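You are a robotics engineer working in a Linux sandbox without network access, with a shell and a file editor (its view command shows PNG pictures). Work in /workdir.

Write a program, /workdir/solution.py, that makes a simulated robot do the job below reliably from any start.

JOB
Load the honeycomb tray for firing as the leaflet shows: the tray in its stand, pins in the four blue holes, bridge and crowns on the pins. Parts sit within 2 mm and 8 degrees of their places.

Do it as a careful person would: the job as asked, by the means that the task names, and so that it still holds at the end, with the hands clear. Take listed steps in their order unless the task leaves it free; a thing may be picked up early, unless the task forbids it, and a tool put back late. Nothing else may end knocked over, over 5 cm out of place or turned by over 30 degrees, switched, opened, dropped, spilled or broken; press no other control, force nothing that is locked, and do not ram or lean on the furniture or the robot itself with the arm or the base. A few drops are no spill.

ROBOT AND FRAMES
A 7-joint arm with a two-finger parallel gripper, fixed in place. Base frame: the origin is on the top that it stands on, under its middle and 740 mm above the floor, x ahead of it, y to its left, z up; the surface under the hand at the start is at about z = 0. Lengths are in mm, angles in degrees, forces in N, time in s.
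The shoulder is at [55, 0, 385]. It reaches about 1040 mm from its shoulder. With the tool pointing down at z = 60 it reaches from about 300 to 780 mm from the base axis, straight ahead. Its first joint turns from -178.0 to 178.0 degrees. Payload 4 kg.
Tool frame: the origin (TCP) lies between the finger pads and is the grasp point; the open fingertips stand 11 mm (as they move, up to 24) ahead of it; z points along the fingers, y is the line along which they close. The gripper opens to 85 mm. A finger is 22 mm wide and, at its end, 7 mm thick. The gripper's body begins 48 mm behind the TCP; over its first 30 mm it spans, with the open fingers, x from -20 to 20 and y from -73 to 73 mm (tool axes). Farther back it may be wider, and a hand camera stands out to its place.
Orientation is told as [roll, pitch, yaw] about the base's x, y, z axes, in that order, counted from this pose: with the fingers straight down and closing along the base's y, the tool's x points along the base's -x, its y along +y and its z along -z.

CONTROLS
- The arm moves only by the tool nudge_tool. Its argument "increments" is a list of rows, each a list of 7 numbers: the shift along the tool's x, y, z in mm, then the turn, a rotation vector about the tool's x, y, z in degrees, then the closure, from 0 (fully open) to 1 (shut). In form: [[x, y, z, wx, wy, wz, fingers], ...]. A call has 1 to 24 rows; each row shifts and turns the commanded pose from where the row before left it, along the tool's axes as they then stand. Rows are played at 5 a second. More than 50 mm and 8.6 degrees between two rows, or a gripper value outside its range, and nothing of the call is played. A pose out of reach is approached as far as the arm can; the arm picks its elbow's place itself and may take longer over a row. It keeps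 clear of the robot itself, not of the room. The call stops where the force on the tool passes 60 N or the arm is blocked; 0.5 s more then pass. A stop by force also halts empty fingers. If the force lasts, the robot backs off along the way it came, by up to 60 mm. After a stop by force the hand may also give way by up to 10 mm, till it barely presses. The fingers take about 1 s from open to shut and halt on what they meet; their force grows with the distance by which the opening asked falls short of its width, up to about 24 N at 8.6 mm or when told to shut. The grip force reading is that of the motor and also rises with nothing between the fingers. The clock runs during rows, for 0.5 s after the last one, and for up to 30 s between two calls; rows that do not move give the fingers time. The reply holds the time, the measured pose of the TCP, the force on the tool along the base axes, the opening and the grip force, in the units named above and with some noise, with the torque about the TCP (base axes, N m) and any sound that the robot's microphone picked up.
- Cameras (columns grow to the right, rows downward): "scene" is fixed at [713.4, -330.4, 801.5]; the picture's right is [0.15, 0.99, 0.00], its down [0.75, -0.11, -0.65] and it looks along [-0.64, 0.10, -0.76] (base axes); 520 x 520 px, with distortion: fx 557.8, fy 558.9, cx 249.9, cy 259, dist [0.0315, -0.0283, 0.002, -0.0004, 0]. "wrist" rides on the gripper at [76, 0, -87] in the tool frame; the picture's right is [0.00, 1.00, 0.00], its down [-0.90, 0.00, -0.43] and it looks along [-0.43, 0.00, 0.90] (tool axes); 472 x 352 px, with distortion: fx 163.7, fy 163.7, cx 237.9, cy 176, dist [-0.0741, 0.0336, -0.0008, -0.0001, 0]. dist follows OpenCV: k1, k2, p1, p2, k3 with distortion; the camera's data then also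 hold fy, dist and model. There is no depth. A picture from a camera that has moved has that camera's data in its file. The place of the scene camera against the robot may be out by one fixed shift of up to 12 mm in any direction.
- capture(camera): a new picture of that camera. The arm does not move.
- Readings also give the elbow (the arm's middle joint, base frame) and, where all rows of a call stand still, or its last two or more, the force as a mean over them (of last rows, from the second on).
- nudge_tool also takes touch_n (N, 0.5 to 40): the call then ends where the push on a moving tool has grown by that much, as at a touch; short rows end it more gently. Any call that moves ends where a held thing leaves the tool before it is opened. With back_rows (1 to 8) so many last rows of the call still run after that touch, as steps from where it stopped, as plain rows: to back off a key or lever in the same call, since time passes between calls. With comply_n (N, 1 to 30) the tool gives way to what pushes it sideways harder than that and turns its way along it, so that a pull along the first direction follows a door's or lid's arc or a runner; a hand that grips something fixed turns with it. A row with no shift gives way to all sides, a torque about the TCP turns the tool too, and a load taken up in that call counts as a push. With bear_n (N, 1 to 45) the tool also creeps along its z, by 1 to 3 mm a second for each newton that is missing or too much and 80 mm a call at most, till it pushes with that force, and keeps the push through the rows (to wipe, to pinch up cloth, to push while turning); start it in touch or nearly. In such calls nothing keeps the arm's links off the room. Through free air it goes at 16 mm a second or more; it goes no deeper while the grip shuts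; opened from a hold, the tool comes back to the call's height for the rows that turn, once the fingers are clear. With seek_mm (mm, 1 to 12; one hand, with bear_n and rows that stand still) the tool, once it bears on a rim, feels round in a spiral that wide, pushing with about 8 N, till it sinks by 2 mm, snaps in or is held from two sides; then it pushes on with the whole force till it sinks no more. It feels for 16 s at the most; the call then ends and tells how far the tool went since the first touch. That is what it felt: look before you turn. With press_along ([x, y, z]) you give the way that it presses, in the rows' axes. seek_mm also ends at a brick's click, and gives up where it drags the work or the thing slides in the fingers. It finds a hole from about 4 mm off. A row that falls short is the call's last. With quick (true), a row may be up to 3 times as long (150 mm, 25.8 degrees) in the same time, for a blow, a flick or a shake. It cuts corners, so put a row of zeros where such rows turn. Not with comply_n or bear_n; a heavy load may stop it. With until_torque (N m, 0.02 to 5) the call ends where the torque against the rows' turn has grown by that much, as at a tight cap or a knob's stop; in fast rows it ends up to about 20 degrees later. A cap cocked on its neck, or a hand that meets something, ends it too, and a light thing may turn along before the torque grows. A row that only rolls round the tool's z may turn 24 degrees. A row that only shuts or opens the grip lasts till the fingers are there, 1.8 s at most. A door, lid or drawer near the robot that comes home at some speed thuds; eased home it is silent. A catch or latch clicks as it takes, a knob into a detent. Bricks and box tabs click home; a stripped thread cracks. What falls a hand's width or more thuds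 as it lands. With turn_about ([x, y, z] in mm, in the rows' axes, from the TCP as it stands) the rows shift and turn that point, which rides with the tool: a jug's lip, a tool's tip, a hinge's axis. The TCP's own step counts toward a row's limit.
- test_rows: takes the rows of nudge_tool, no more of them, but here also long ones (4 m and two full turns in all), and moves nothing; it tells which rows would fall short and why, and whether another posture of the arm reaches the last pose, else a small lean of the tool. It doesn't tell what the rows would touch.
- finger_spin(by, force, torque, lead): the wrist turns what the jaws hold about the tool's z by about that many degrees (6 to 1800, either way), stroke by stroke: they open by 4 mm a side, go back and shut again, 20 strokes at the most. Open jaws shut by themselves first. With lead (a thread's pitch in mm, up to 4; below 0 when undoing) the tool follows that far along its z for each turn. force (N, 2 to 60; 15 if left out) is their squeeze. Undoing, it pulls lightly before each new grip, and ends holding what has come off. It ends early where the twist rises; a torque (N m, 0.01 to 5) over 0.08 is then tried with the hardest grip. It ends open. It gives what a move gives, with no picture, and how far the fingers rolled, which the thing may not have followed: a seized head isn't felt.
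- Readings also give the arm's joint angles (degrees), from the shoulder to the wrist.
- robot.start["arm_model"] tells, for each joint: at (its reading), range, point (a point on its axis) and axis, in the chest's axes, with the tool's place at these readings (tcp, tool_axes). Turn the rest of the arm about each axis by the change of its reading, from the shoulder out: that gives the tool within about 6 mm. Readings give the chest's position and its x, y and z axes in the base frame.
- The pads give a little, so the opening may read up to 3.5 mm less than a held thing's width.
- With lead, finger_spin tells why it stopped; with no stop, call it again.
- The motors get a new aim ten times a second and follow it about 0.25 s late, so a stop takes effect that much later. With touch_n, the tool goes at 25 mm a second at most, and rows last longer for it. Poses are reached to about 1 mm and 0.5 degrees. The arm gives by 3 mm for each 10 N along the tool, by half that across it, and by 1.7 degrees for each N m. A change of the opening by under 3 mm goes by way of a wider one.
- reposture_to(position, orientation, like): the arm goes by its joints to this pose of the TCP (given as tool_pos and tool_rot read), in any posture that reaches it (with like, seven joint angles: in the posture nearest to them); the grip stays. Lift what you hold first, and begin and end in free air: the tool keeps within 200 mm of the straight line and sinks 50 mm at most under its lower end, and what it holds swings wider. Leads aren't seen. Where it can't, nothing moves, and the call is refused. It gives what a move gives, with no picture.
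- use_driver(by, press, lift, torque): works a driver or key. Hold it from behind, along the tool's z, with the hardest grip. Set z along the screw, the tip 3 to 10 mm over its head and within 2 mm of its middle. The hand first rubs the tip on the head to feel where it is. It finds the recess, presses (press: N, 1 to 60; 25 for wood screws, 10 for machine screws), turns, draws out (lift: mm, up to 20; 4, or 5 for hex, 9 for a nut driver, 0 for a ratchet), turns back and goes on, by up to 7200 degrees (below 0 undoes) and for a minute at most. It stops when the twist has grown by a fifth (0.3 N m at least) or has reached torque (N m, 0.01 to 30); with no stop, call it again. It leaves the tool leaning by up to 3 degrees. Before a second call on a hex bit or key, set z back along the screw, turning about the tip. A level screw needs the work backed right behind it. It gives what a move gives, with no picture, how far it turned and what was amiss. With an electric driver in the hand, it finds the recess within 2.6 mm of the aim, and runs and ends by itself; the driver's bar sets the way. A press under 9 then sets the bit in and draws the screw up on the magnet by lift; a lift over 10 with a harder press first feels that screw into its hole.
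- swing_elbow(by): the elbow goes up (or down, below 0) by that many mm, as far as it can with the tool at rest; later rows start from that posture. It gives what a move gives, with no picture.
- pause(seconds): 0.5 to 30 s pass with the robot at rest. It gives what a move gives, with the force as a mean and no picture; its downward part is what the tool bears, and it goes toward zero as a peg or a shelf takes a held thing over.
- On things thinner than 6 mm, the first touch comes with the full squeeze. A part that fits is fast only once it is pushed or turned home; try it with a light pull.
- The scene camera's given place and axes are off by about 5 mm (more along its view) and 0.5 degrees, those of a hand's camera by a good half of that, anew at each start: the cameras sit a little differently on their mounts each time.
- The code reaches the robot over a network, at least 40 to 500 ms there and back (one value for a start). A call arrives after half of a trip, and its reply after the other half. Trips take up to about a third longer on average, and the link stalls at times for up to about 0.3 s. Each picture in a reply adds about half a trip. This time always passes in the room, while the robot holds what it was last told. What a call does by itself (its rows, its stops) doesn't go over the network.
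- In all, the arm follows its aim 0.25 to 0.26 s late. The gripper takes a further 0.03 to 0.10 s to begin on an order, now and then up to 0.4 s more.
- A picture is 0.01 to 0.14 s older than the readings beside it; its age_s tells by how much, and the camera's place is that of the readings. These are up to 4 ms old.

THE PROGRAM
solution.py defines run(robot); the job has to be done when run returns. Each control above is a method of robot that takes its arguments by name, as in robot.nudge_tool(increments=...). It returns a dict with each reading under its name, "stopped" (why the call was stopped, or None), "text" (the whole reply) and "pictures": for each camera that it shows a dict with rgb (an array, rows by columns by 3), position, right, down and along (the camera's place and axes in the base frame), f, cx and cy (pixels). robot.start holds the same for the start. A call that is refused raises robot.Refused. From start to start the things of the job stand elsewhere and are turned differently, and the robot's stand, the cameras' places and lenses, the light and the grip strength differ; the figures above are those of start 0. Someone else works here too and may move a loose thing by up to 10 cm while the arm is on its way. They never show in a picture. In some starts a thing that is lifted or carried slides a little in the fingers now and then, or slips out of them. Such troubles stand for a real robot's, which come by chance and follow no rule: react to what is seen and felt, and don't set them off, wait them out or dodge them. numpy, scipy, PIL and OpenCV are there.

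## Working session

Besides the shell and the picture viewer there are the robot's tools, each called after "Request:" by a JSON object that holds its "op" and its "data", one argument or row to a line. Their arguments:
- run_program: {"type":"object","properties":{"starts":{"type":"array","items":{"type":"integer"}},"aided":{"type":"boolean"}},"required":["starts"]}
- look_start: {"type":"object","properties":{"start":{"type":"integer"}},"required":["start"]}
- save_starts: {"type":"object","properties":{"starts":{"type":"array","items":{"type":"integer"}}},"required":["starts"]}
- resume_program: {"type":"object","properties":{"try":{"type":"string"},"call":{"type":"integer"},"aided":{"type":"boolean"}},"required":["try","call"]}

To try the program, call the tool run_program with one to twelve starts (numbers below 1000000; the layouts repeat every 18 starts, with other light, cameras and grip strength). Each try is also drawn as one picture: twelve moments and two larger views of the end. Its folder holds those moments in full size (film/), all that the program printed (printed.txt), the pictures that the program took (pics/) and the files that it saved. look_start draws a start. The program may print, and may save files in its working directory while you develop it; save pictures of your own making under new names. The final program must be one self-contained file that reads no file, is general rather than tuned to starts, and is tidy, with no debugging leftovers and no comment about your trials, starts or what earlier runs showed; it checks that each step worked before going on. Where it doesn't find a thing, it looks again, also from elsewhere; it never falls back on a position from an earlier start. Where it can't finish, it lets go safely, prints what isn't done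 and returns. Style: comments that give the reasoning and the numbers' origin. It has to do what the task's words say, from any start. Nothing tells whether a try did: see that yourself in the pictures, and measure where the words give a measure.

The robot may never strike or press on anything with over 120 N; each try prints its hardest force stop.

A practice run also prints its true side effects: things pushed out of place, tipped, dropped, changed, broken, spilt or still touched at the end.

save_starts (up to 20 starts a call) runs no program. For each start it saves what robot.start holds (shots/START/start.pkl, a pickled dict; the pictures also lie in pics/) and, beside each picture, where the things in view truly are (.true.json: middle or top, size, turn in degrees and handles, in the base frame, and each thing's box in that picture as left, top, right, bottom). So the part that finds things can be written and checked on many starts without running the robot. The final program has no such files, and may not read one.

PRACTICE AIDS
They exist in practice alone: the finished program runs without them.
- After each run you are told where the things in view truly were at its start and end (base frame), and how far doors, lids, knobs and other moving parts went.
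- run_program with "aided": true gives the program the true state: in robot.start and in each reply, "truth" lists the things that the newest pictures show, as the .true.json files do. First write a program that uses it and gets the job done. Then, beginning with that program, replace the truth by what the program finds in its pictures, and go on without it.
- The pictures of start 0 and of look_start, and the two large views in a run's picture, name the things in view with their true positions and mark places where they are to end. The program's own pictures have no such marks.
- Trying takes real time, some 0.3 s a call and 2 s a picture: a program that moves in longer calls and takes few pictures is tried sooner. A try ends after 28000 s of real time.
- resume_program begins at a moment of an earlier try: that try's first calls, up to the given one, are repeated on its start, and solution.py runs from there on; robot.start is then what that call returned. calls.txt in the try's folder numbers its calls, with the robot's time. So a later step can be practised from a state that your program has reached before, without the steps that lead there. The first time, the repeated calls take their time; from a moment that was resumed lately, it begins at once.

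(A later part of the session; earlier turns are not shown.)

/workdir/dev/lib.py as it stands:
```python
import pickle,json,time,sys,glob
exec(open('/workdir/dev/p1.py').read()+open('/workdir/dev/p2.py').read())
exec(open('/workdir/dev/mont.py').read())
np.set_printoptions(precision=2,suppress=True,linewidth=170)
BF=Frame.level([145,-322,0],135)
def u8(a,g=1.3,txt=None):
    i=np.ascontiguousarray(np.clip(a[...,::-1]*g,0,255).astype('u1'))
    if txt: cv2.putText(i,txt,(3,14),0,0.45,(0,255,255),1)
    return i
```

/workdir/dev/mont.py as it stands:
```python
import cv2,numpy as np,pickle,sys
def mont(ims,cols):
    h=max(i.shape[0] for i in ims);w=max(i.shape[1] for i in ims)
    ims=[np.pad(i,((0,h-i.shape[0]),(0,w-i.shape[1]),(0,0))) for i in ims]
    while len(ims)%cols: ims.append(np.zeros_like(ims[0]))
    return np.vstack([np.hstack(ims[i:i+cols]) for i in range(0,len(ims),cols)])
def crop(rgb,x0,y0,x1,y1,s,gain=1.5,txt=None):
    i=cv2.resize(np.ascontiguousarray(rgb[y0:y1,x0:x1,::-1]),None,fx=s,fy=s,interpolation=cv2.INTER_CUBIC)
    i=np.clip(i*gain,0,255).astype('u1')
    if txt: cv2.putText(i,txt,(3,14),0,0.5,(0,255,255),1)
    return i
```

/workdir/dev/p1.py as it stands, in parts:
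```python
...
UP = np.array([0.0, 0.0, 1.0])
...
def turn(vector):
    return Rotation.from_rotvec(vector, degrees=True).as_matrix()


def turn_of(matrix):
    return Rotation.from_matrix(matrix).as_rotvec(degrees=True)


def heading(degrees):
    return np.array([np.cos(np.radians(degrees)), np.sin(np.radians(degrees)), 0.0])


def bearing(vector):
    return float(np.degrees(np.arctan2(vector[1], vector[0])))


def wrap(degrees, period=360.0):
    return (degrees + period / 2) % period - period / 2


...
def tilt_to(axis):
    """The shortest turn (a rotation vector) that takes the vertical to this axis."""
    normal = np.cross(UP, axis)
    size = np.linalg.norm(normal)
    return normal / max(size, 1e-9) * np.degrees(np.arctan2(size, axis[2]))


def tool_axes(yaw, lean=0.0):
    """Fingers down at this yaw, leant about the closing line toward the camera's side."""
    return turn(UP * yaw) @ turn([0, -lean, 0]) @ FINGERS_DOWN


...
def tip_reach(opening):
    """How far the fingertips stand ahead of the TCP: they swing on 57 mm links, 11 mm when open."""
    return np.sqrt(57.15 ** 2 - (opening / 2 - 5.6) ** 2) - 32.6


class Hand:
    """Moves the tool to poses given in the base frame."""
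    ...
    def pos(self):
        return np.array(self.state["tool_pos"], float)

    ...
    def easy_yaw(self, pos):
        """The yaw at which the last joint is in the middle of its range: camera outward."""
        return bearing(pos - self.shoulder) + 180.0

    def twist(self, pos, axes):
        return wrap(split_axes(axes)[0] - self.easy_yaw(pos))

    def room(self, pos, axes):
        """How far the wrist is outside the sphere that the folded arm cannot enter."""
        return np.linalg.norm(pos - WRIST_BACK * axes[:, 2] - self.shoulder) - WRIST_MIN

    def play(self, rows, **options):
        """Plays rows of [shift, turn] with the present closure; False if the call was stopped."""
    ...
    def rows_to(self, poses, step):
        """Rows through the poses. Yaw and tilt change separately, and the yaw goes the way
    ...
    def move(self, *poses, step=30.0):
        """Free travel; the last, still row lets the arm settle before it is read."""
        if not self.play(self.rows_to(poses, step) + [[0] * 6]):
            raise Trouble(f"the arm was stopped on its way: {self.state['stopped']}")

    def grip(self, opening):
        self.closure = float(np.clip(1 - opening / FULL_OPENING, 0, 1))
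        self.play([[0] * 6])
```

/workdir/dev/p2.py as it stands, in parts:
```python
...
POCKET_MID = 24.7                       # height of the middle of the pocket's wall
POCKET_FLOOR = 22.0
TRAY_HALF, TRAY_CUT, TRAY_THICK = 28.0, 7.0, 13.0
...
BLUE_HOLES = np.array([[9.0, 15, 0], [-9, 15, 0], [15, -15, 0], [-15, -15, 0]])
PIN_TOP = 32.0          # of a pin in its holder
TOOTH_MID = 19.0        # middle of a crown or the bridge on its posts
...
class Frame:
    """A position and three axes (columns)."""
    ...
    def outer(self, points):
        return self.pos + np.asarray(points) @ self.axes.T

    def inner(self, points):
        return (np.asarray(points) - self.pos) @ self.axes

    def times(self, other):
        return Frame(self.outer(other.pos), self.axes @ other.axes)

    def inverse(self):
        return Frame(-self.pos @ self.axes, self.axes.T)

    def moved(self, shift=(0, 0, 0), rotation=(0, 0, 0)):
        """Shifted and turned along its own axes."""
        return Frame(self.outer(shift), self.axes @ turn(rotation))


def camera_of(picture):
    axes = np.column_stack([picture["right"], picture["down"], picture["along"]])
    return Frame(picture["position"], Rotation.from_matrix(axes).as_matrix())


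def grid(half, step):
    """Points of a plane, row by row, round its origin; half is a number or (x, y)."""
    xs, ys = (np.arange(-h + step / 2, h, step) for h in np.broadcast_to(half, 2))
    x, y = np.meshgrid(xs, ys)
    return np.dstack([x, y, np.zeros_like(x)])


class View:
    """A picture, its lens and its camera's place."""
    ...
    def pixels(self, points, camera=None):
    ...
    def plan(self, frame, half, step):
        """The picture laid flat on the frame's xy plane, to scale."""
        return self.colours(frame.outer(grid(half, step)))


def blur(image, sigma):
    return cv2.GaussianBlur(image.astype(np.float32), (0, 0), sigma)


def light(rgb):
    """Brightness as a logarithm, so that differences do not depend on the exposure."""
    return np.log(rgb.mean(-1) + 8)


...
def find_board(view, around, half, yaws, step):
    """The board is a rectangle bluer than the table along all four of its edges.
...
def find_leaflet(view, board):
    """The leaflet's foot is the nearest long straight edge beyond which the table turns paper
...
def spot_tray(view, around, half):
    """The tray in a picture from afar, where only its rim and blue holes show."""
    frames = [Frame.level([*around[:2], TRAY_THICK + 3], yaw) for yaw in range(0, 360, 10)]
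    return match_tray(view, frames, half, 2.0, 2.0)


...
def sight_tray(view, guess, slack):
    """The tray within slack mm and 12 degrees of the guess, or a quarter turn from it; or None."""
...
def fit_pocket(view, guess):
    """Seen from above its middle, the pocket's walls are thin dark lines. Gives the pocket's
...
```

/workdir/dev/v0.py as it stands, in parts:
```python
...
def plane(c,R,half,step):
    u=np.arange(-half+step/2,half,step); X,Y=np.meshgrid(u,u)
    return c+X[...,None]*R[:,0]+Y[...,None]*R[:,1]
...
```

View /workdir/pics/m.png

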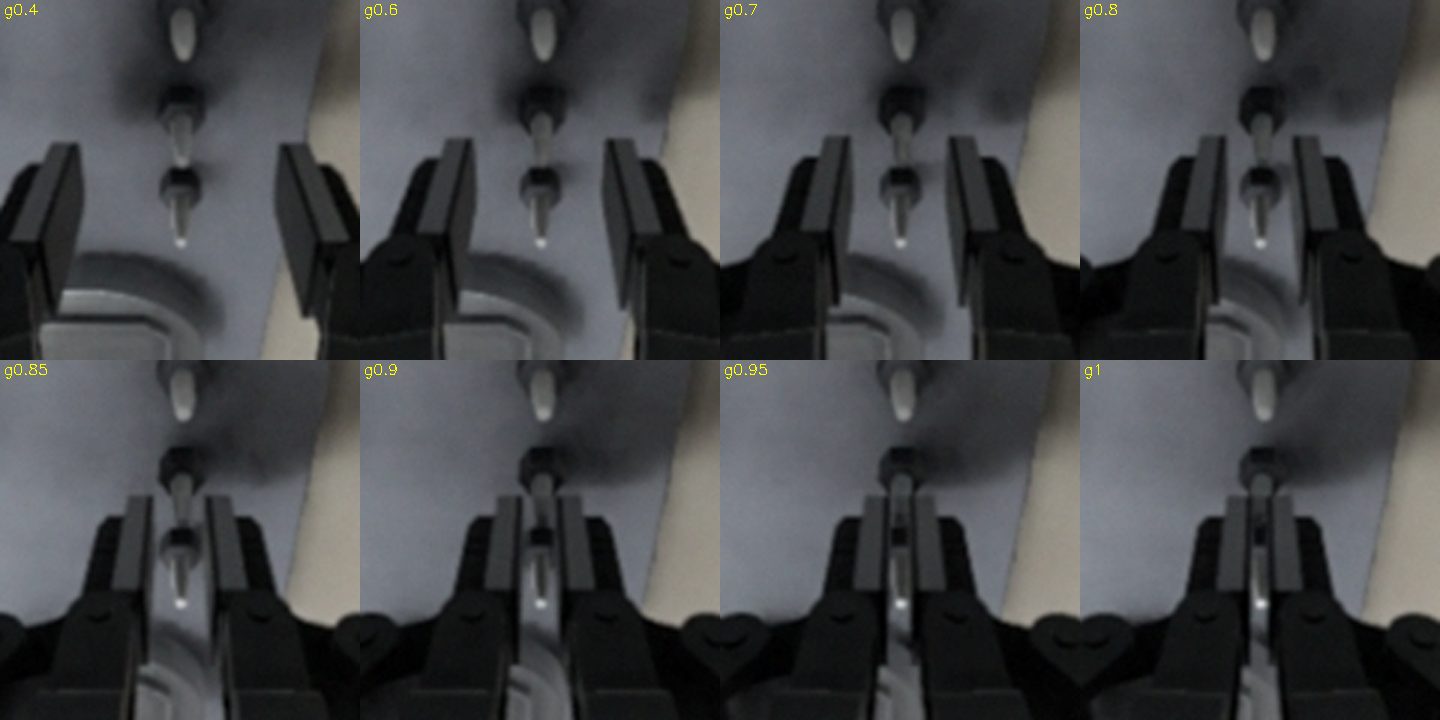

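```bash
cd /workdir && cat >> dev/p2.py <<'E'


def calibrate(nominal, groups):
    """Fits the hand camera's mount, and the tray's pose for each group of sightings in which
    it lay still. Errors are scaled by what is usual: 0.5 px for a hole, 0.17 mm for a reading
    of the tool, 2 mm and 0.3 degrees for the mount."""
    sightings = [(number, s) for number, group in enumerate(groups) for s in group]
    first_jitter = 6 + 6 * len(groups)

    def unpack(x):
        frames = [nominal] + [group[-1].tray for group in groups]
        return [frame.moved(d[:3], d[3:]) for frame, d in zip(frames, x[:first_jitter].reshape(-1, 6))]

    def errors(x):
        mount, *trays = unpack(x)
        parts = [x[:3] / 2.0, x[3:6] / 0.3, x[first_jitter:] / 0.17]
        for (number, s), jitter in zip(sightings, x[first_jitter:].reshape(-1, 3)):
            camera = Frame(s.view.tool.pos + jitter, s.view.tool.axes).times(mount)
            parts.append((s.view.pixels(trays[number].outer(s.holes), camera) - s.pixels).ravel() / 0.5)
        return np.concatenate(parts)

    fit = least_squares(errors, np.zeros(first_jitter + 3 * len(sightings)), method="lm")
    mount, *trays = unpack(fit.x)
    return mount, trays, np.abs(fit.x[first_jitter:]).max()


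def weighted_middle(weight, points):
    return np.tensordot(weight, points, 2) / weight.sum()


def find_pins(view, frame, half):
    """A pin's flat top is a small bright spot, neither warm nor next to anything as bright.
    Gives the tops that lie in the frame's plane."""
    step, tops = 0.25, []
    points, rgb = frame.outer(grid(half, step)), view.plan(frame, half, step)
    bright = light(rgb)
    spot = blur(bright, 0.7 / step)
    ring = np.zeros((45, 45), np.uint8)
    cv2.circle(ring, (22, 22), 20, 1, 3)                 # 5 mm out: on the dark holder
    lead = spot - cv2.dilate(spot, ring)
    for row, col in np.argwhere((lead > 0.25) & (spot == cv2.dilate(spot, np.ones((25, 25))))):
        near = np.s_[max(row - 12, 0):row + 13, max(col - 12, 0):col + 13]
        level = rgb[near].mean(-1)
        tops.append(weighted_middle(np.maximum(level - 0.75 * level.max(), 0), points[near]))
    return tops


class Tooth:
    """A crown or the bridge: its frame (x along the bridge), and its outline's size."""

    def __init__(self, frame, length, width):
        self.frame, self.length, self.width = frame, length, width
        self.is_bridge = length > 18


def find_teeth(view, frame, half):
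    """Porcelain is warm against the blue-grey board. Gives the crowns and bridges whose middles
    lie in the frame's plane."""
    step, teeth = 0.25, []
    points, rgb = grid(half, step), view.plan(frame, half, step)
    # Yellow minus blue after balancing on the board: linear, so blur does not shift the outline.
    balanced = rgb / np.median(rgb.reshape(-1, 3), 0)
    warm = blur(balanced[..., :2].mean(-1) - balanced[..., 2], 0.5 / step)
    count, labels, stats, _ = cv2.connectedComponentsWithStats((warm > 0.15).astype(np.uint8))
    for label in range(1, count):
        left, top, wide, high, area = stats[label]
        whole = left > 0 and top > 0 and left + wide < warm.shape[1] and top + high < warm.shape[0]
        if not (whole and 45 < area * step ** 2 < 520):
            continue
        inside = labels == label
        weight = np.clip(warm / np.percentile(warm[inside], 75), 0.3, 0.6) - 0.3
        weight *= cv2.dilate(inside.astype(np.uint8), np.ones((5, 5)))
        middle = weighted_middle(weight, points)
        spread = (points - middle)[..., :2]
        sizes, ways = np.linalg.eigh(weighted_middle(weight, spread[..., None] * spread[..., None, :]))
        width, length = np.sqrt(13 * sizes)              # 12 for a rectangle, 16 for an ellipse
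        yaw = wrap(bearing(ways[:, 1]), 180.0)
        teeth.append(Tooth(frame.moved(middle, UP * yaw), length, width))
    return teeth
E
cat > dev/t_small.py <<'E'
exec(open('/workdir/dev/lib.py').read())
for st in (2,4,5,7,9,10,11,13):
    S=pickle.load(open(f'runs/010_start{st}/shots.pkl','rb'));V=lambda k:View(S[k][1]['pictures']['wrist'])
    print(st)
    for k in (3,4): print('   ',[BF.inner(p)[:2] for p in find_pins(V(k),BF.moved([-125,0,32]),(75,70))])
    for k in (7,8,5): print('   ',[(BF.inner(t.frame.pos)[:2].round(1).tolist(),round(t.frame.yaw),round(float(t.length),1),round(float(t.width),1)) for t in find_teeth(V(k),BF.moved([120,0,19]),(70,70))])
E
python3 dev/t_small.py | sed 's/array//g'
```

```text
2
    [([-83.36,  36.94]), ([-144.62,   37.13]), ([-113.95,   37.03])]
    [([-177.55,   36.91]), ([-147.03,   37.01]), ([-85.66,  36.84]), ([-116.73,   37.11])]
    [([108.5, -20.4], 135, 26.4, 9.6), ([89.0, 37.7], 53, 9.6, 8.4), ([127.6, 37.4], -145, 9.4, 8.1)]
    [([108.7, -22.1], 136, 26.4, 9.6), ([89.3, 36.1], 61, 11.0, 8.4), ([127.9, 35.6], -140, 10.8, 8.6)]
    [([111.9, -22.3], 134, 28.4, 9.7), ([130.7, 35.9], 157, 12.7, 9.1), ([92.2, 36.3], 157, 11.0, 8.9)]
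4
    [([-119.24,   35.96]), ([-87.6,  36. ])]
    [([-183.08,   35.92]), ([-151.5 ,   35.87]), ([-88.36,  35.86])]
    [([108.8, -26.0], 135, 27.2, 9.8), ([88.7, 33.7], 50, 9.9, 8.7), ([128.2, 33.5], -143, 9.7, 8.8)]
    [([109.0, -26.2], 136, 27.1, 9.7), ([89.0, 33.3], 57, 11.1, 8.6), ([128.8, 33.3], -140, 10.9, 8.5)]
    [([107.7, -23.9], 133, 29.4, 9.9), ([87.5, 35.5], 172, 10.8, 9.3), ([126.8, 35.9], 153, 12.8, 8.8)]
5
    [([-87.41,  34.97]), ([-149.12,   35.5 ]), ([-118.39,   35.18])]
    [([-89.  ,  34.72]), ([-182.45,   35.23]), ([-151.32,   35.09]), ([-120.57,   35.02])]
    [([110.5, -25.5], 135, 26.8, 9.8), ([90.9, 33.5], 54, 9.5, 8.4), ([130.1, 33.4], -143, 9.9, 8.7)]
    [([110.6, -26.3], 135, 26.8, 9.8), ([91.1, 32.5], 54, 11.2, 9.0), ([130.4, 32.4], -138, 10.9, 8.7)]
    [([106.5, -24.8], 133, 29.3, 9.7), ([87.2, 34.3], 160, 11.0, 9.0), ([126.6, 33.8], 153, 12.0, 8.7)]
7
    [([-85.27,  33.71]), ([-146.94,   34.22]), ([-116.32,   34.1 ])]
    [([-149.6 ,   33.95]), ([-118.69,   33.95]), ([-87.41,  33.8 ]), ([-180.61,   34.05])]
    [([110.6, -24.1], 135, 26.7, 9.5), ([90.9, 34.5], 53, 9.5, 8.3), ([129.9, 34.3], -136, 9.6, 8.8)]
    [([110.9, -25.3], 136, 26.5, 9.8), ([91.1, 33.3], 52, 10.9, 8.4), ([130.1, 33.7], -152, 10.5, 8.7)]
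    [([109.8, -25.9], 134, 28.9, 9.7), ([129.0, 32.7], 147, 11.9, 9.1), ([89.9, 33.0], 176, 10.1, 8.4)]
9
    [([-146.98,   33.79]), ([-118.7 ,   34.31]), ([-87.21,  34.44])]
    [([-182.72,   34.12]), ([-151.32,   34.26]), ([-88.43,  34.44])]
    [([110.8, -26.7], 136, 27.0, 9.6), ([90.5, 32.5], 55, 9.4, 8.3), ([130.2, 32.7], -143, 9.7, 8.7)]
    [([110.8, -27.2], 135, 27.2, 9.5), ([90.5, 32.3], 57, 11.1, 8.6), ([130.2, 32.5], -142, 11.1, 8.7)]
    [([108.7, -25.2], 134, 29.6, 10.1), ([88.5, 34.3], 167, 10.7, 8.9), ([128.1, 34.5], 149, 12.3, 9.2)]
10
    [([-146.87,   33.09]), ([-115.65,   33.2 ]), ([-84.49,  33.35])]
    [([-179.35,   33.18]), ([-148.2,   33.3]), ([-117.2 ,   33.47]), ([-85.63,  33.54])]
    [([112.3, -22.1], 136, 27.0, 9.6), ([92.1, 36.8], 54, 9.7, 8.5), ([131.4, 36.9], -143, 9.7, 8.5)]
    [([112.0, -22.7], 135, 26.7, 9.5), ([91.7, 36.2], 51, 10.9, 8.6), ([131.1, 36.3], -142, 11.0, 8.9)]
    [([111.7, -25.8], 136, 28.6, 9.6), ([91.2, 33.6], 156, 11.5, 9.1), ([130.9, 33.9], 149, 13.2, 9.1)]
11
    [([-150.54,   35.49]), ([-118.73,   35.35]), ([-87.11,  35.35])]
    [([-87.38,  34.95]), ([-182.85,   35.08]), ([-151.12,   35.03]), ([-119.43,   35.09])]
    [([109.4, -26.7], 135, 27.4, 9.9), ([89.2, 33.2], 52, 9.8, 8.7), ([129.2, 33.2], -145, 9.8, 8.7)]
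    [([109.6, -26.6], 135, 27.4, 9.9), ([129.3, 33.4], -145, 11.5, 8.9), ([89.3, 33.5], 53, 11.4, 9.0)]
    [([109.6, -24.8], 134, 28.9, 10.1), ([89.0, 35.1], 162, 11.4, 9.4), ([129.2, 35.2], 155, 12.6, 8.9)]
13
    [([-117.5 ,   35.52]), ([-85.95,  35.37]), ([-149.16,   35.66])]
    [([-86.34,  34.9 ]), ([-181.56,   35.08]), ([-149.9 ,   35.01]), ([-118.53,   35.16])]
    [([110.2, -23.9], 135, 27.3, 9.8), ([90.1, 35.8], 56, 9.7, 8.9), ([130.0, 35.7], -142, 9.7, 8.8)]
    [([110.3, -24.6], 135, 27.3, 9.7), ([90.0, 35.5], 55, 11.5, 8.7), ([130.0, 35.3], -144, 11.3, 8.7)]
    [([111.3, -25.0], 133, 28.5, 10.1), ([90.9, 35.2], 168, 10.8, 9.1), ([130.7, 35.3], 150, 12.3, 9.3)]
```

```bash
cd /workdir && cat > dev/p3.py <<'E'


# ---------------------------------------------------------------- the job

# Spheres (x, y, z, radius) round the open fingers, the gripper, the camera and the wrist.
HULL = np.array([[0, 42, 0, 20], [0, -42, 0, 20], [0, 48, -58, 30], [0, -48, -58, 30],
                 [0, 0, -110, 50], [78, 0, -97, 34], [0, 0, -200, 60], [0, 0, -300, 70]], float)
LEAFLET_LEAN, LEAFLET_TOP = 27.0, 275.0
CARRY = 100.0           # height of the TCP between places: a held part clears the loaded tray


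class Job:
    def __init__(self, robot):
        self.robot, self.hand = robot, Hand(robot)
        self.nominal = self.tool.inverse().times(camera_of(robot.start["pictures"]["wrist"]))
        self.mount = self.nominal
        self.groups = []
        self.leaflet = self.board = self.tray = self.pocket = None

    @property
    def tool(self):
        return Frame(self.hand.pos, self.hand.axes)

    # ------------------------------------------------------------ moving and looking

    def margin(self, pos, axes):
        """The least of the hand's distances, in mm or degrees, from the leaflet and from the
        arm's limits. The last joint turns about 150 degrees either way with ease."""
        margins = [self.hand.room(pos, axes), 150 - abs(self.hand.twist(pos, axes))]
        if self.leaflet:
            x, y, z = self.leaflet.inner(Frame(pos, axes).outer(HULL[:, :3])).T
            lean = np.radians(LEAFLET_LEAN)
            gaps = np.maximum(z * np.sin(lean) - y * np.cos(lean), z - LEAFLET_TOP)
            margins.append((gaps - HULL[:, 3]).min())
        return min(margins)

    def way_margin(self, poses):
        frame, least = self.tool, np.inf
        for row in self.hand.rows_to(poses, 30.0):
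            frame = frame.moved(row[:3], row[3:])
            least = min(least, self.margin(frame.pos, frame.axes))
        return least

    def travel(self, pos, axes):
        """Goes straight if that is clear, else turns the hand on the way, over the board's middle."""
        ways = [[(pos, axes)]]
        if self.board:
            hub = np.array([*self.board.pos[:2], max(pos[2], self.hand.pos[2], 130)])
            ways.append([(hub, self.hand.axes), (hub, axes), (pos, axes)])
        needed = min(0, self.margin(pos, axes), self.margin(self.hand.pos, self.hand.axes)) - 5
        self.hand.move(*max(ways, key=lambda way: min(self.way_margin(way), needed)))

    def view(self, name=""):
        picture = self.robot.capture(camera="wrist")["pictures"]["wrist"]
        LOG.append((name, picture, dict(self.hand.state), self.mount.pos, self.mount.axes))  #DBG
        return View(picture, self.tool.times(self.mount), self.tool)

    def look(self, camera, yaw, lean=0.0, name=""):
        """A picture with the camera at this place, the hand as near this yaw and lean as is clear."""
        def pose(change, more):
            axes = tool_axes(yaw + change, lean + more)
            return camera - axes @ self.mount.pos, axes

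        choices = [(change, more) for change in range(-180, 180, 15) for more in (0, 10)]
        best = max(choices, key=lambda c: 100 * min(self.margin(*pose(*c)), 5) - abs(c[0]) - 3 * c[1])
        self.travel(*pose(*best))
        return self.view(name)

    def shift(self, vector, step=8.0, **options):
        """A short straight move in whole millimetres, the arm's own steps. Told to give way only
        at 30 N, the arm keeps its line to about 0.2 mm."""
        vector = np.round(vector)
        count = int(np.linalg.norm(vector) / step) + 1
        rows = [[*self.hand.axes.T @ vector / count, 0, 0, 0]] * count
        return self.hand.play(rows, comply_n=30, **options)

    def settle(self, point, target, axes):
        """Brings a point that rides with the tool over the target. The arm moves in whole
        millimetres and half degrees; the half degrees, on the lever from the TCP to the point,
        make up the fractions."""
        for _ in range(5):
            tool = self.tool
            miss = (target - tool.outer(point))[:2]
            askew = turn_of(axes @ tool.axes.T)
            say("   settle", miss, askew)  #DBG
            if np.linalg.norm(miss) < 0.25 and abs(askew).max() < 1.0:
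                return
            options = []
            for extra in np.ndindex(3, 3):
                rotation = np.round(2 * askew) / 2 + np.array([extra[0] - 1, extra[1] - 1, 0]) / 2
                rest = target - Frame(tool.pos, turn(rotation) @ tool.axes).outer(point)
                shift = np.round([rest[0], rest[1], 0])
                cost = np.linalg.norm((rest - shift)[:2]) + 0.1 * np.linalg.norm(rotation - askew)
                options.append((cost, [*tool.axes.T @ shift, *tool.axes.T @ rotation]))
            self.hand.play([min(options)[1], [0] * 6], comply_n=30)

    def lower(self, height, force):
        """Down to this height of the TCP, or to a touch; True if it touched."""
        return not self.shift(UP * (height - self.hand.pos[2]), step=3.0, touch_n=force)

    def rise(self, height=CARRY):
        if self.hand.pos[2] < height - 1:
            self.shift(UP * (height - self.hand.pos[2]), step=12.0)

    # ------------------------------------------------------------ finding things

    def survey(self):
        """The board, roughly from the fixed camera, then with the leaflet from above."""
        hand = self.hand
        hand.move((hand.pos + UP * max(0, LEAFLET_TOP + 45 - hand.pos[2]), hand.axes))
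        scene = View(self.robot.capture(camera="scene")["pictures"]["scene"])
        camera = scene.camera
        aim = camera.pos - camera.axes[:, 2] * camera.pos[2] / camera.axes[2, 2]
        board, score = find_board(scene, aim, 450.0, range(0, 180, 3), 5.0)
        say("board", board.pos, board.yaw, score)  #DBG
        yaw = hand.easy_yaw(board.pos)
        yaw += wrap(board.yaw - yaw, 180.0)
        view = self.look(board.pos - 100 * heading(yaw) + UP * 400, yaw, name="survey")
        self.board, score = find_board(view, board.pos, (240.0, 115.0), yaw + np.arange(-5, 5.1, 0.5), 1.5)
        self.leaflet = find_leaflet(view, self.board)
        self.tray, likeness = spot_tray(view, self.board.pos, 330.0)
        say("board", self.board.pos, self.board.yaw, score, "tray", self.tray.pos, likeness)  #DBG

    def sight(self, view, slack):
        """Adds a sighting of the tray to the calibration; a tray that has moved starts a new group."""
        sighting = sight_tray(view, self.tray, slack)
        if sighting is None:
            say("   no sighting")  #DBG
            return False
        if not self.groups or np.linalg.norm(sighting.tray.pos - self.tray.pos) > 9:
            self.groups.append([])
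        self.groups[-1].append(sighting)
        self.mount, trays, misfit = calibrate(self.nominal, self.groups)
        self.tray = trays[-1]
        say("   mount", self.mount.pos, turn_of(self.nominal.axes.T @ self.mount.axes), "tray",  #DBG
            self.tray.pos, self.tray.yaw, tilt_to(self.tray.axes[:, 2]), misfit)  #DBG
        return True

    def study_tray(self, slack):
        """Looks at the tray from several sides, which also calibrates the hand's camera."""
        easy, seen = self.hand.easy_yaw(self.tray.pos), 0
        for change, lean, back, height in ((0, 0, 60, 185), (100, 0, 0, 170), (-100, 0, 0, 170),
                                           (0, 25, 110, 150)):
            camera = self.tray.pos - back * heading(easy + change)
            seen += self.sight(self.look(np.array([*camera[:2], height]), easy + change, lean, "tray"), slack)
        return seen >= 3

    def find_pocket(self):
        guess = Frame.level([*self.board.pos[:2], POCKET_MID], self.board.yaw)
        found = []
        for change in (0, 90):
            view = self.look(guess.pos + UP * 145, self.board.yaw + change, name="pocket")
            pocket = fit_pocket(view, guess)
            if pocket:
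                say("   pocket", pocket.pos, pocket.yaw, np.array(pocket.info))  #DBG
                found.append(pocket)
        yaw = found[0].yaw + np.mean([wrap(pocket.yaw - found[0].yaw) for pocket in found])
        self.pocket = Frame.level(np.mean([pocket.pos for pocket in found], 0), yaw)

    def find_small_parts(self):
        self.pins, self.teeth = [], []
        for along in (-165, -105, 105):
            above = self.board.outer([along, 0, 0])
            view = self.look(above + UP * 175, self.board.yaw, name="parts")
            for top in find_pins(view, Frame.level([*above[:2], PIN_TOP], self.board.yaw), (55, 65)):
                if all(np.linalg.norm(top - other) > 8 for other in self.pins):
                    self.pins.append(top)
            for tooth in find_teeth(view, Frame.level([*above[:2], TOOTH_MID], self.board.yaw), (60, 65)):
                if all(np.linalg.norm(tooth.frame.pos - other.frame.pos) > 8 for other in self.teeth):
                    self.teeth.append(tooth)
        say("pins", *self.pins, "teeth", *[(t.frame.pos, t.length) for t in self.teeth])  #DBG

    # ------------------------------------------------------------ the tray

    def tray_grasp(self):
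        """The tool's pose in the tray's frame: of its four sides and a few leans, the one that
        keeps farthest from limits and pins, both here and at the stand."""
        seat = Frame.level([*self.pocket.pos[:2], POCKET_FLOOR + TRAY_THICK], self.pocket.yaw)
        fingers = np.array([[x, side * y, 0] for x in (-11, 0, 11) for y in (33, 41) for side in (1, -1)])

        def grasp(quarter, lean):
            axes = tool_axes(quarter, lean)
            depth = 7.0 - 11 * abs(np.sin(np.radians(lean)))     # of the fingertips' middle
            return Frame(-UP * depth - axes[:, 2] * tip_reach(2 * TRAY_HALF), axes)

        def worth(choice):
            here, there = (frame.times(grasp(*choice)) for frame in (self.tray, seat))
            gaps = [np.linalg.norm((here.outer(fingers) - pin)[:, :2], axis=1).min() - 7 for pin in self.pins]
            least = min(self.margin(here.pos, here.axes), self.margin(there.pos, there.axes), *gaps)
            return min(least, 12) - 0.3 * abs(choice[1]) - abs(self.hand.twist(there.pos, there.axes)) / 100

        choice = max(((q, lean) for q in (0, 90, 180, 270) for lean in (0, 8, 16, -8)), key=worth)
        say("grasp", choice, worth(choice))  #DBG
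        return grasp(*choice)

    def load_tray(self):
        hand = self.hand
        grasp = self.tray_grasp()
        goal = self.tray.times(grasp)
        hand.grip(68)
        self.travel(goal.pos + UP * 55, goal.axes)
        self.sight(self.view("hover"), 12)
        goal = self.tray.times(grasp)
        hand.move((goal.pos + UP * 25, goal.axes))
        self.settle(np.zeros(3), goal.pos, goal.axes)
        touched = self.lower(goal.pos[2], 5)
        self.view("around")
        hand.grip(40)
        say("tray gripped", touched, hand.width, hand.state["finger_force"], hand.pos - goal.pos)  #DBG
        self.rise(85)
        held = sight_tray(self.view("lifted"), self.tool.times(grasp.inverse()), 8)
        in_hand = self.tool.inverse().times(held.tray)
        say("in hand", in_hand.pos, grasp.inverse().pos, turn_of(grasp.axes @ in_hand.axes))  #DBG
        seat = Frame.level([*self.pocket.pos[:2], POCKET_FLOOR + TRAY_THICK], self.pocket.yaw)
        goal = seat.times(in_hand.inverse())
        self.travel(np.array([*goal.pos[:2], 85]), goal.axes)
        hand.move((goal.pos + UP * 12, goal.axes))
        held = sight_tray(self.view("over pocket"), self.tool.times(in_hand), 8)
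        in_hand = self.tool.inverse().times(held.tray)
        say("in hand", in_hand.pos, turn_of(grasp.axes @ in_hand.axes))  #DBG
        goal = seat.times(in_hand.inverse())
        self.settle(in_hand.outer([0, 0, -TRAY_THICK]), seat.pos, goal.axes)
        touched = self.lower(goal.pos[2] - 4, 4)
        say("tray down", touched, self.tool.times(in_hand).pos - seat.pos, hand.state["contact_force"])  #DBG
        self.view("down")
        hand.grip(68)
        self.rise()
        self.tray = seat
        self.groups.append([])
        self.study_tray(6)
        say("tray in stand", seat.inner(self.tray.pos), wrap(self.tray.yaw - seat.yaw))  #DBG

    # ------------------------------------------------------------ the small parts

    def work_axes(self):
        return tool_axes(self.board.yaw, 10)

    def pick(self, point, tips, width, squeeze):
        """Grips a part at this point with the fingertips at this height; gives the point in the tool."""
        hand, axes = self.hand, self.work_axes()
        reach = np.array([0, 0, tip_reach(width)])
        goal = np.array([*point[:2], tips]) - axes @ reach
        hand.grip(width + 10)
        self.travel(np.array([*goal[:2], CARRY]), axes)
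        hand.move((goal + UP * 22, axes))
        self.settle(reach, point, axes)
        touched = self.lower(goal[2], 4)
        self.view("around")
        before = self.tool
        hand.grip(width - squeeze)
        hand.play([[0] * 6] * 2)
        in_hand = self.tool.inner(point)
        say("gripped", touched, hand.width, hand.state["finger_force"], before.inner(point), in_hand,  #DBG
            hand.state["contact_force"])  #DBG
        self.view("gripped")
        self.rise()
        self.view("lifted")
        in_hand[1] = 0
        return in_hand

    def put(self, in_hand, target, width):
        """Lowers the held point onto the target and on, till it is felt to rest."""
        hand, axes = self.hand, self.work_axes()
        goal = target - axes @ in_hand
        self.travel(np.array([*goal[:2], CARRY]), axes)
        hand.move((goal + UP * 6, axes))
        self.settle(in_hand, target, axes)
        self.view("over")
        touched = self.lower(goal[2] - 12, 4)
        say("down", touched, self.tool.outer(in_hand) - target, hand.state["contact_force"], hand.state["text"][:90].split("\n")[0])  #DBG
        self.view("down")
        hand.grip(width + 7)
        self.view("released")
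        self.rise()

    def load_pins(self):
        for hole, top in zip(BLUE_HOLES, self.pins):
            view = self.look(top + UP * 140, self.board.yaw, name="pin")
            top = find_pins(view, Frame.level(top), 12.0)[0]
            say("pin", BF.inner(top))  #DBG
            foot = self.pick(top - UP * 25, 19.5, 5.0, 9.0)
            self.put(foot, self.tray.outer(hole), 5.0)

    def load_teeth(self):
        view = self.look(self.tray.pos + UP * 160, self.board.yaw, name="pins in")
        say("pins in", *[self.tray.inner(p) for p in find_pins(view, self.tray.moved(UP * 18), 30.0)])  #DBG
        places = [BLUE_HOLES[:2].mean(0), *BLUE_HOLES[2:]]
        for place, tooth in zip(places, sorted(self.teeth, key=lambda t: -t.length)):
            view = self.look(tooth.frame.pos + UP * 150, self.board.yaw, name="tooth")
            tooth = find_teeth(view, Frame.level(tooth.frame.pos), 20.0)[0]
            say("tooth", BF.inner(tooth.frame.pos), tooth.frame.yaw, tooth.length, tooth.width)  #DBG
            rim = self.pick(np.array([*tooth.frame.pos[:2], 14]), 16.5, 10.0, 6.0)
            self.put(rim, self.tray.outer(place + UP * 18), 10.0)

    def run(self):
        self.survey()
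        self.study_tray(15)
        self.find_pocket()
        self.find_small_parts()
        self.load_tray()
        self.load_pins()
        self.load_teeth()
        self.look(self.tray.pos + UP * 160, self.board.yaw, name="end")


def run(robot):
    job = Job(robot)
    try:
        job.run()
    finally:  #DBG
        pickle.dump(LOG, open("log.pkl", "wb"))  #DBG
E
cat > dev/dbg.py <<'E'
import pickle  #DBG
LOG = []  #DBG
BF = Frame.level([145, -322, 0], 135)  #DBG
_OUT = []  #DBG
def say(*a):  #DBG
    def f(x):  #DBG
        if isinstance(x, (float, np.floating)): return "%.2f" % x  #DBG
        if isinstance(x, (np.ndarray, list, tuple)): return "[" + " ".join(f(v) for v in x) + "]"  #DBG
        return str(x)  #DBG
    if not _OUT: _OUT.append(open("say.txt", "w"))  #DBG
    print(*map(f, a), file=_OUT[0], flush=True)  #DBG
E
cat > dev/build.sh <<'E'
#!/bin/bash
# build.sh [final]
cd /workdir
if [ "$1" = final ]; then cat dev/p0.py dev/p1.py dev/p2.py dev/p3.py | grep -v '#DBG' > solution.py
else cat dev/p0.py dev/p1.py dev/p2.py dev/dbg.py dev/p3.py > solution.py; fi
python3 -m py_compile solution.py && wc -l solution.py; rm -rf __pycache__
E
chmod +x dev/build.sh; touch dev/p0.py; dev/build.sh
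```

```text
827 solution.py
```

Request:
{"op": "run_program", "data": {
  "starts": [7],
  "aided": true
}}

```text
start 7: the program ran to its end; ended at 394 s after 260 calls; force stops 0; side effects: none; picture: runs/011_start7/film.png
truly, at the start (base frame, mm): honeycomb tray middle [243.0, -238.0, 7.0], turned -140.0 degrees; firing pin middle [226.0, -452.0, 20.0], turned -45.0 degrees; firing pin middle [204.0, -430.0, 20.0], turned -45.0 degrees; firing pin middle [181.0, -407.0, 20.0], turned -45.0 degrees; firing pin middle [249.0, -475.0, 20.0], turned -45.0 degrees; unglazed crown middle [57.0, -283.0, 19.0], turned 135.0 degrees; unglazed crown middle [29.0, -254.0, 19.0], turned 135.0 degrees; porcelain bridge middle [85.0, -226.0, 19.0], turned 135.0 degrees; leaflet middle [-47.0, -490.0, 133.0], turned 125.0 degrees; steel tray stand middle [145.0, -322.0, 16.0], turned 135.0 degrees; firing board middle [145.0, -322.0, 10.0], turned 135.0 degrees
truly, at the end (base frame, mm): honeycomb tray middle [145.0, -322.0, 29.0], turned 135.0 degrees; unglazed crown middle [145.0, -301.0, 51.0], turned 135.0 degrees; unglazed crown middle [167.0, -323.0, 51.0], turned 136.0 degrees; porcelain bridge middle [135.0, -332.0, 51.0], turned 136.0 degrees; steel tray stand middle [145.0, -322.0, 16.0], turned 135.0 degrees; firing board middle [145.0, -322.0, 10.0], turned 135.0 degrees; leaflet middle [-47.0, -490.0, 133.0], turned 125.0 degrees
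```

```bash
cd /workdir; cat runs/011_start7/say.txt
```

```text
board [129.12 -317.77 6.00] 135.00 0.74
board [145.74 -319.19 6.00] 135.00 0.61 tray [243.67 -238.32 16.00] 0.75
   mount [76.15 0.18 -87.57] [-0.00 -0.00 -0.00] tray [243.05 -236.47 9.48] -140.13 [-0.08 -0.79 0.00] 0.00
   mount [77.65 0.65 -87.58] [0.15 0.04 -0.00] tray [243.71 -238.31 8.98] -140.02 [-0.18 -0.54 0.00] 0.01
   mount [77.16 0.28 -87.84] [0.16 0.28 -0.32] tray [243.25 -238.42 9.62] -139.60 [-0.46 -0.40 0.00] 0.15
   mount [77.24 0.24 -90.10] [0.14 0.27 -0.29] tray [243.23 -238.43 11.89] -139.65 [-0.07 -0.39 0.00] 0.16
   pocket [145.33 -321.92 24.70] 135.27 [0.83 1.00 -0.22 0.10]
   pocket [145.67 -321.49 24.70] 135.30 [0.83 1.00 -0.25 0.05]
pins [249.50 -474.96 32.00] [227.09 -452.53 32.00] [204.79 -430.51 32.00] [181.37 -407.22 32.00] teeth [[84.80 -225.41 19.00] 27.25] [[57.09 -282.23 19.00] 10.09] [[28.84 -253.92 19.00] 9.74]
grasp [0 0] 11.70
   mount [77.20 0.06 -90.36] [0.14 0.27 -0.14] tray [243.31 -238.36 12.05] -139.76 [-0.15 -0.16 0.00] 0.23
   settle [0.08 1.57] [0.02 0.11 -0.06]
   settle [0.28 -0.33] [0.02 0.11 -0.06]
   settle [0.18 -0.33] [0.02 0.11 -0.06]
   settle [0.18 -0.33] [0.02 0.11 -0.06]
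   settle [0.18 -0.33] [0.02 0.11 -0.06]
tray gripped False 55.80 30.10 [0.52 0.23 -0.03]
in hand [-0.28 -0.00 12.40] [0.00 0.00 12.98] [0.22 -0.12 0.24]
in hand [-0.75 -0.02 12.69] [-0.30 0.15 -0.17]
   settle [0.88 -2.04] [-0.25 0.45 0.45]
   settle [0.05 0.01] [-0.60 0.10 -0.04]
tray down True [-0.47 -0.35 -0.19] [1.00 0.50 0.80]
   mount [77.20 0.06 -90.36] [0.14 0.27 -0.14] tray [144.86 -321.87 34.04] 135.50 [0.42 0.34 -0.00] 0.23
   mount [76.87 -0.24 -90.42] [0.24 0.34 -0.08] tray [145.12 -321.90 34.21] 135.58 [-0.19 0.34 0.00] 0.23
   mount [76.75 -0.33 -90.48] [0.28 0.38 -0.10] tray [145.06 -321.87 34.27] 135.60 [-0.29 0.41 0.00] 0.23
   mount [76.75 -0.37 -90.63] [0.28 0.40 -0.09] tray [145.07 -321.86 34.46] 135.59 [-0.48 0.18 0.00] 0.24
tray in stand [0.19 0.41 -0.54] 0.30
pin [-182.08 34.34 32.00]
   settle [-0.25 1.00] [0.28 -0.14 -0.35]
   settle [-0.03 -0.28] [-0.08 -0.49 0.25]
   settle [-0.63 0.51] [0.63 -0.49 0.26]
   settle [0.58 -0.27] [-0.35 0.49 -0.20]
   settle [-0.08 0.27] [-0.00 -0.56 -0.17]
gripped False 4.70 27.10 [2.61 -0.01 36.36] [2.61 -0.01 36.36] [-0.40 -0.40 0.60]
   settle [0.14 1.24] [-0.21 0.07 0.13]
   settle [0.24 -0.21] [-0.91 0.06 0.23]
   settle [0.24 0.61] [-0.42 0.70 0.14]
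   settle [-0.46 0.04] [0.27 -0.56 0.19]
   settle [-0.21 -0.09] [0.22 0.63 0.15]
down True [0.31 0.09 -7.35] [-0.40 -0.20 1.40] time: 149.7
pin [-149.57 34.51 32.00]
   settle [-1.61 -0.14] [0.07 -0.07 0.08]
   settle [0.77 0.51] [0.63 0.50 -0.22]
   settle [0.02 -0.53] [-0.42 0.14 -0.23]
   settle [-0.37 0.58] [0.56 -0.14 -0.19]
   settle [-0.35 -0.79] [-0.56 -0.43 -0.18]
gripped False 4.80 27.80 [1.73 -0.28 36.14] [1.75 -0.35 36.65] [0.60 -0.20 0.20]
   settle [-0.71 1.37] [-0.14 -0.14 -0.20]
   settle [0.13 0.38] [-0.56 0.56 0.14]
   settle [-0.03 -0.35] [0.50 0.63 0.22]
   settle [-0.08 -0.22] [-0.56 0.56 0.24]
down True [0.47 0.22 -7.81] [0.70 0.10 0.60] time: 186.7
pin [-117.75 34.58 32.00]
   settle [-1.02 0.15] [0.14 -0.14 -0.23]
   settle [-1.02 0.05] [-0.28 0.28 0.27]
   settle [0.39 0.06] [-0.56 -0.15 -0.25]
   settle [0.46 0.12] [-0.63 0.63 -0.14]
   settle [-0.41 0.26] [-0.56 -0.15 -0.25]
gripped False 4.90 27.10 [2.36 -0.42 37.23] [2.35 -0.21 37.54] [-0.20 1.00 -0.10]
   settle [-0.86 2.67] [0.00 0.28 0.23]
   settle [0.59 0.28] [0.64 0.35 0.27]
   settle [-0.26 -0.40] [0.14 -0.28 -0.55]
   settle [0.24 -0.10] [0.50 0.92 -0.05]
   settle [-0.43 0.19] [0.49 -0.21 0.01]
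down True [-0.30 0.04 -7.44] [0.20 0.00 0.60] time: 226.9
pin [-85.56 34.68 32.00]
   settle [0.92 -0.13] [0.00 0.14 0.12]
   settle [0.07 0.78] [0.49 -0.21 0.01]
   settle [0.17 -0.82] [0.49 -0.21 0.01]
   settle [0.12 -0.13] [0.00 0.14 0.12]
gripped False 4.70 27.30 [1.54 -0.11 37.60] [1.64 -0.04 37.78] [0.40 -0.10 -0.10]
   settle [-0.06 0.51] [0.07 0.07 -0.00]
   settle [-0.96 0.01] [0.07 0.07 -0.00]
   settle [0.74 0.21] [0.07 0.07 -0.00]
   settle [0.02 -0.38] [-0.21 -0.21 0.00]
   settle [0.16 -0.37] [0.42 -0.28 0.01]
down True [-0.23 -0.34 -7.45] [0.50 0.10 0.50] time: 263.4
pins in [8.97 14.57 18.00] [-9.12 15.03 18.00]
tooth [110.63 -25.54 19.00] -44.75 27.26 9.80
   settle [-1.06 -1.38] [0.14 0.00 0.18]
   settle [-0.36 -0.22] [0.28 0.00 0.17]
   settle [-0.39 -0.25] [0.63 -0.35 -0.32]
   settle [0.16 -1.20] [0.57 0.42 0.18]
   settle [0.56 1.00] [0.57 0.42 0.18]
gripped False 10.00 19.80 [0.59 0.39 27.01] [0.47 -0.04 27.42] [-0.50 0.00 0.00]
   settle [1.70 -1.61] [-0.07 -0.07 0.20]
   settle [-0.40 0.56] [-0.36 -0.49 0.18]
   settle [0.53 -0.34] [0.50 0.49 0.20]
   settle [-0.40 0.56] [-0.36 -0.49 0.18]
   settle [0.23 -0.14] [0.50 0.49 0.20]
down True [0.37 -0.26 -6.32] [0.20 -0.60 0.90] time: 309.5
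tooth [90.00 34.61 19.00] 43.61 9.77 8.55
   settle [0.94 1.10] [0.07 -0.07 -0.22]
   settle [0.34 0.10] [0.07 -0.07 -0.22]
   settle [0.14 0.10] [0.07 0.63 -0.23]
gripped False 9.60 18.90 [0.63 0.11 27.38] [0.47 -0.08 27.60] [-0.70 -0.30 0.10]
   settle [0.14 -0.35] [-0.21 -0.35 -0.12]
   settle [-0.03 -0.25] [0.42 0.42 -0.10]
   settle [-0.03 -0.25] [0.42 0.42 -0.10]
   settle [-0.03 -0.25] [0.42 0.42 -0.10]
   settle [-0.03 -0.25] [0.42 0.42 -0.10]
down True [0.63 -0.45 -0.79] [-1.00 0.00 1.90] time: 346.3
tooth [130.62 34.43 19.00] 43.55 9.60 8.43
   settle [0.81 0.81] [0.21 -0.21 -0.35]
   settle [-0.80 -0.10] [0.49 -0.49 0.18]
   settle [0.65 0.45] [0.84 -0.14 0.18]
   settle [-0.07 -0.57] [-0.15 -0.56 0.15]
   settle [-0.26 0.64] [-0.85 -0.57 0.14]
gripped False 9.90 19.80 [-0.16 0.30 26.37] [-0.09 0.07 26.77] [0.20 0.10 0.00]
   settle [0.64 -0.50] [-0.14 0.14 -0.17]
   settle [-0.67 -0.40] [0.28 -0.28 -0.17]
   settle [0.01 1.05] [-0.49 0.21 -0.21]
   settle [0.37 -0.65] [-0.49 0.07 -0.23]
   settle [0.34 -0.47] [0.56 0.57 -0.20]
down True [0.37 -1.01 -6.19] [0.10 -1.00 1.80] time: 387.4
```

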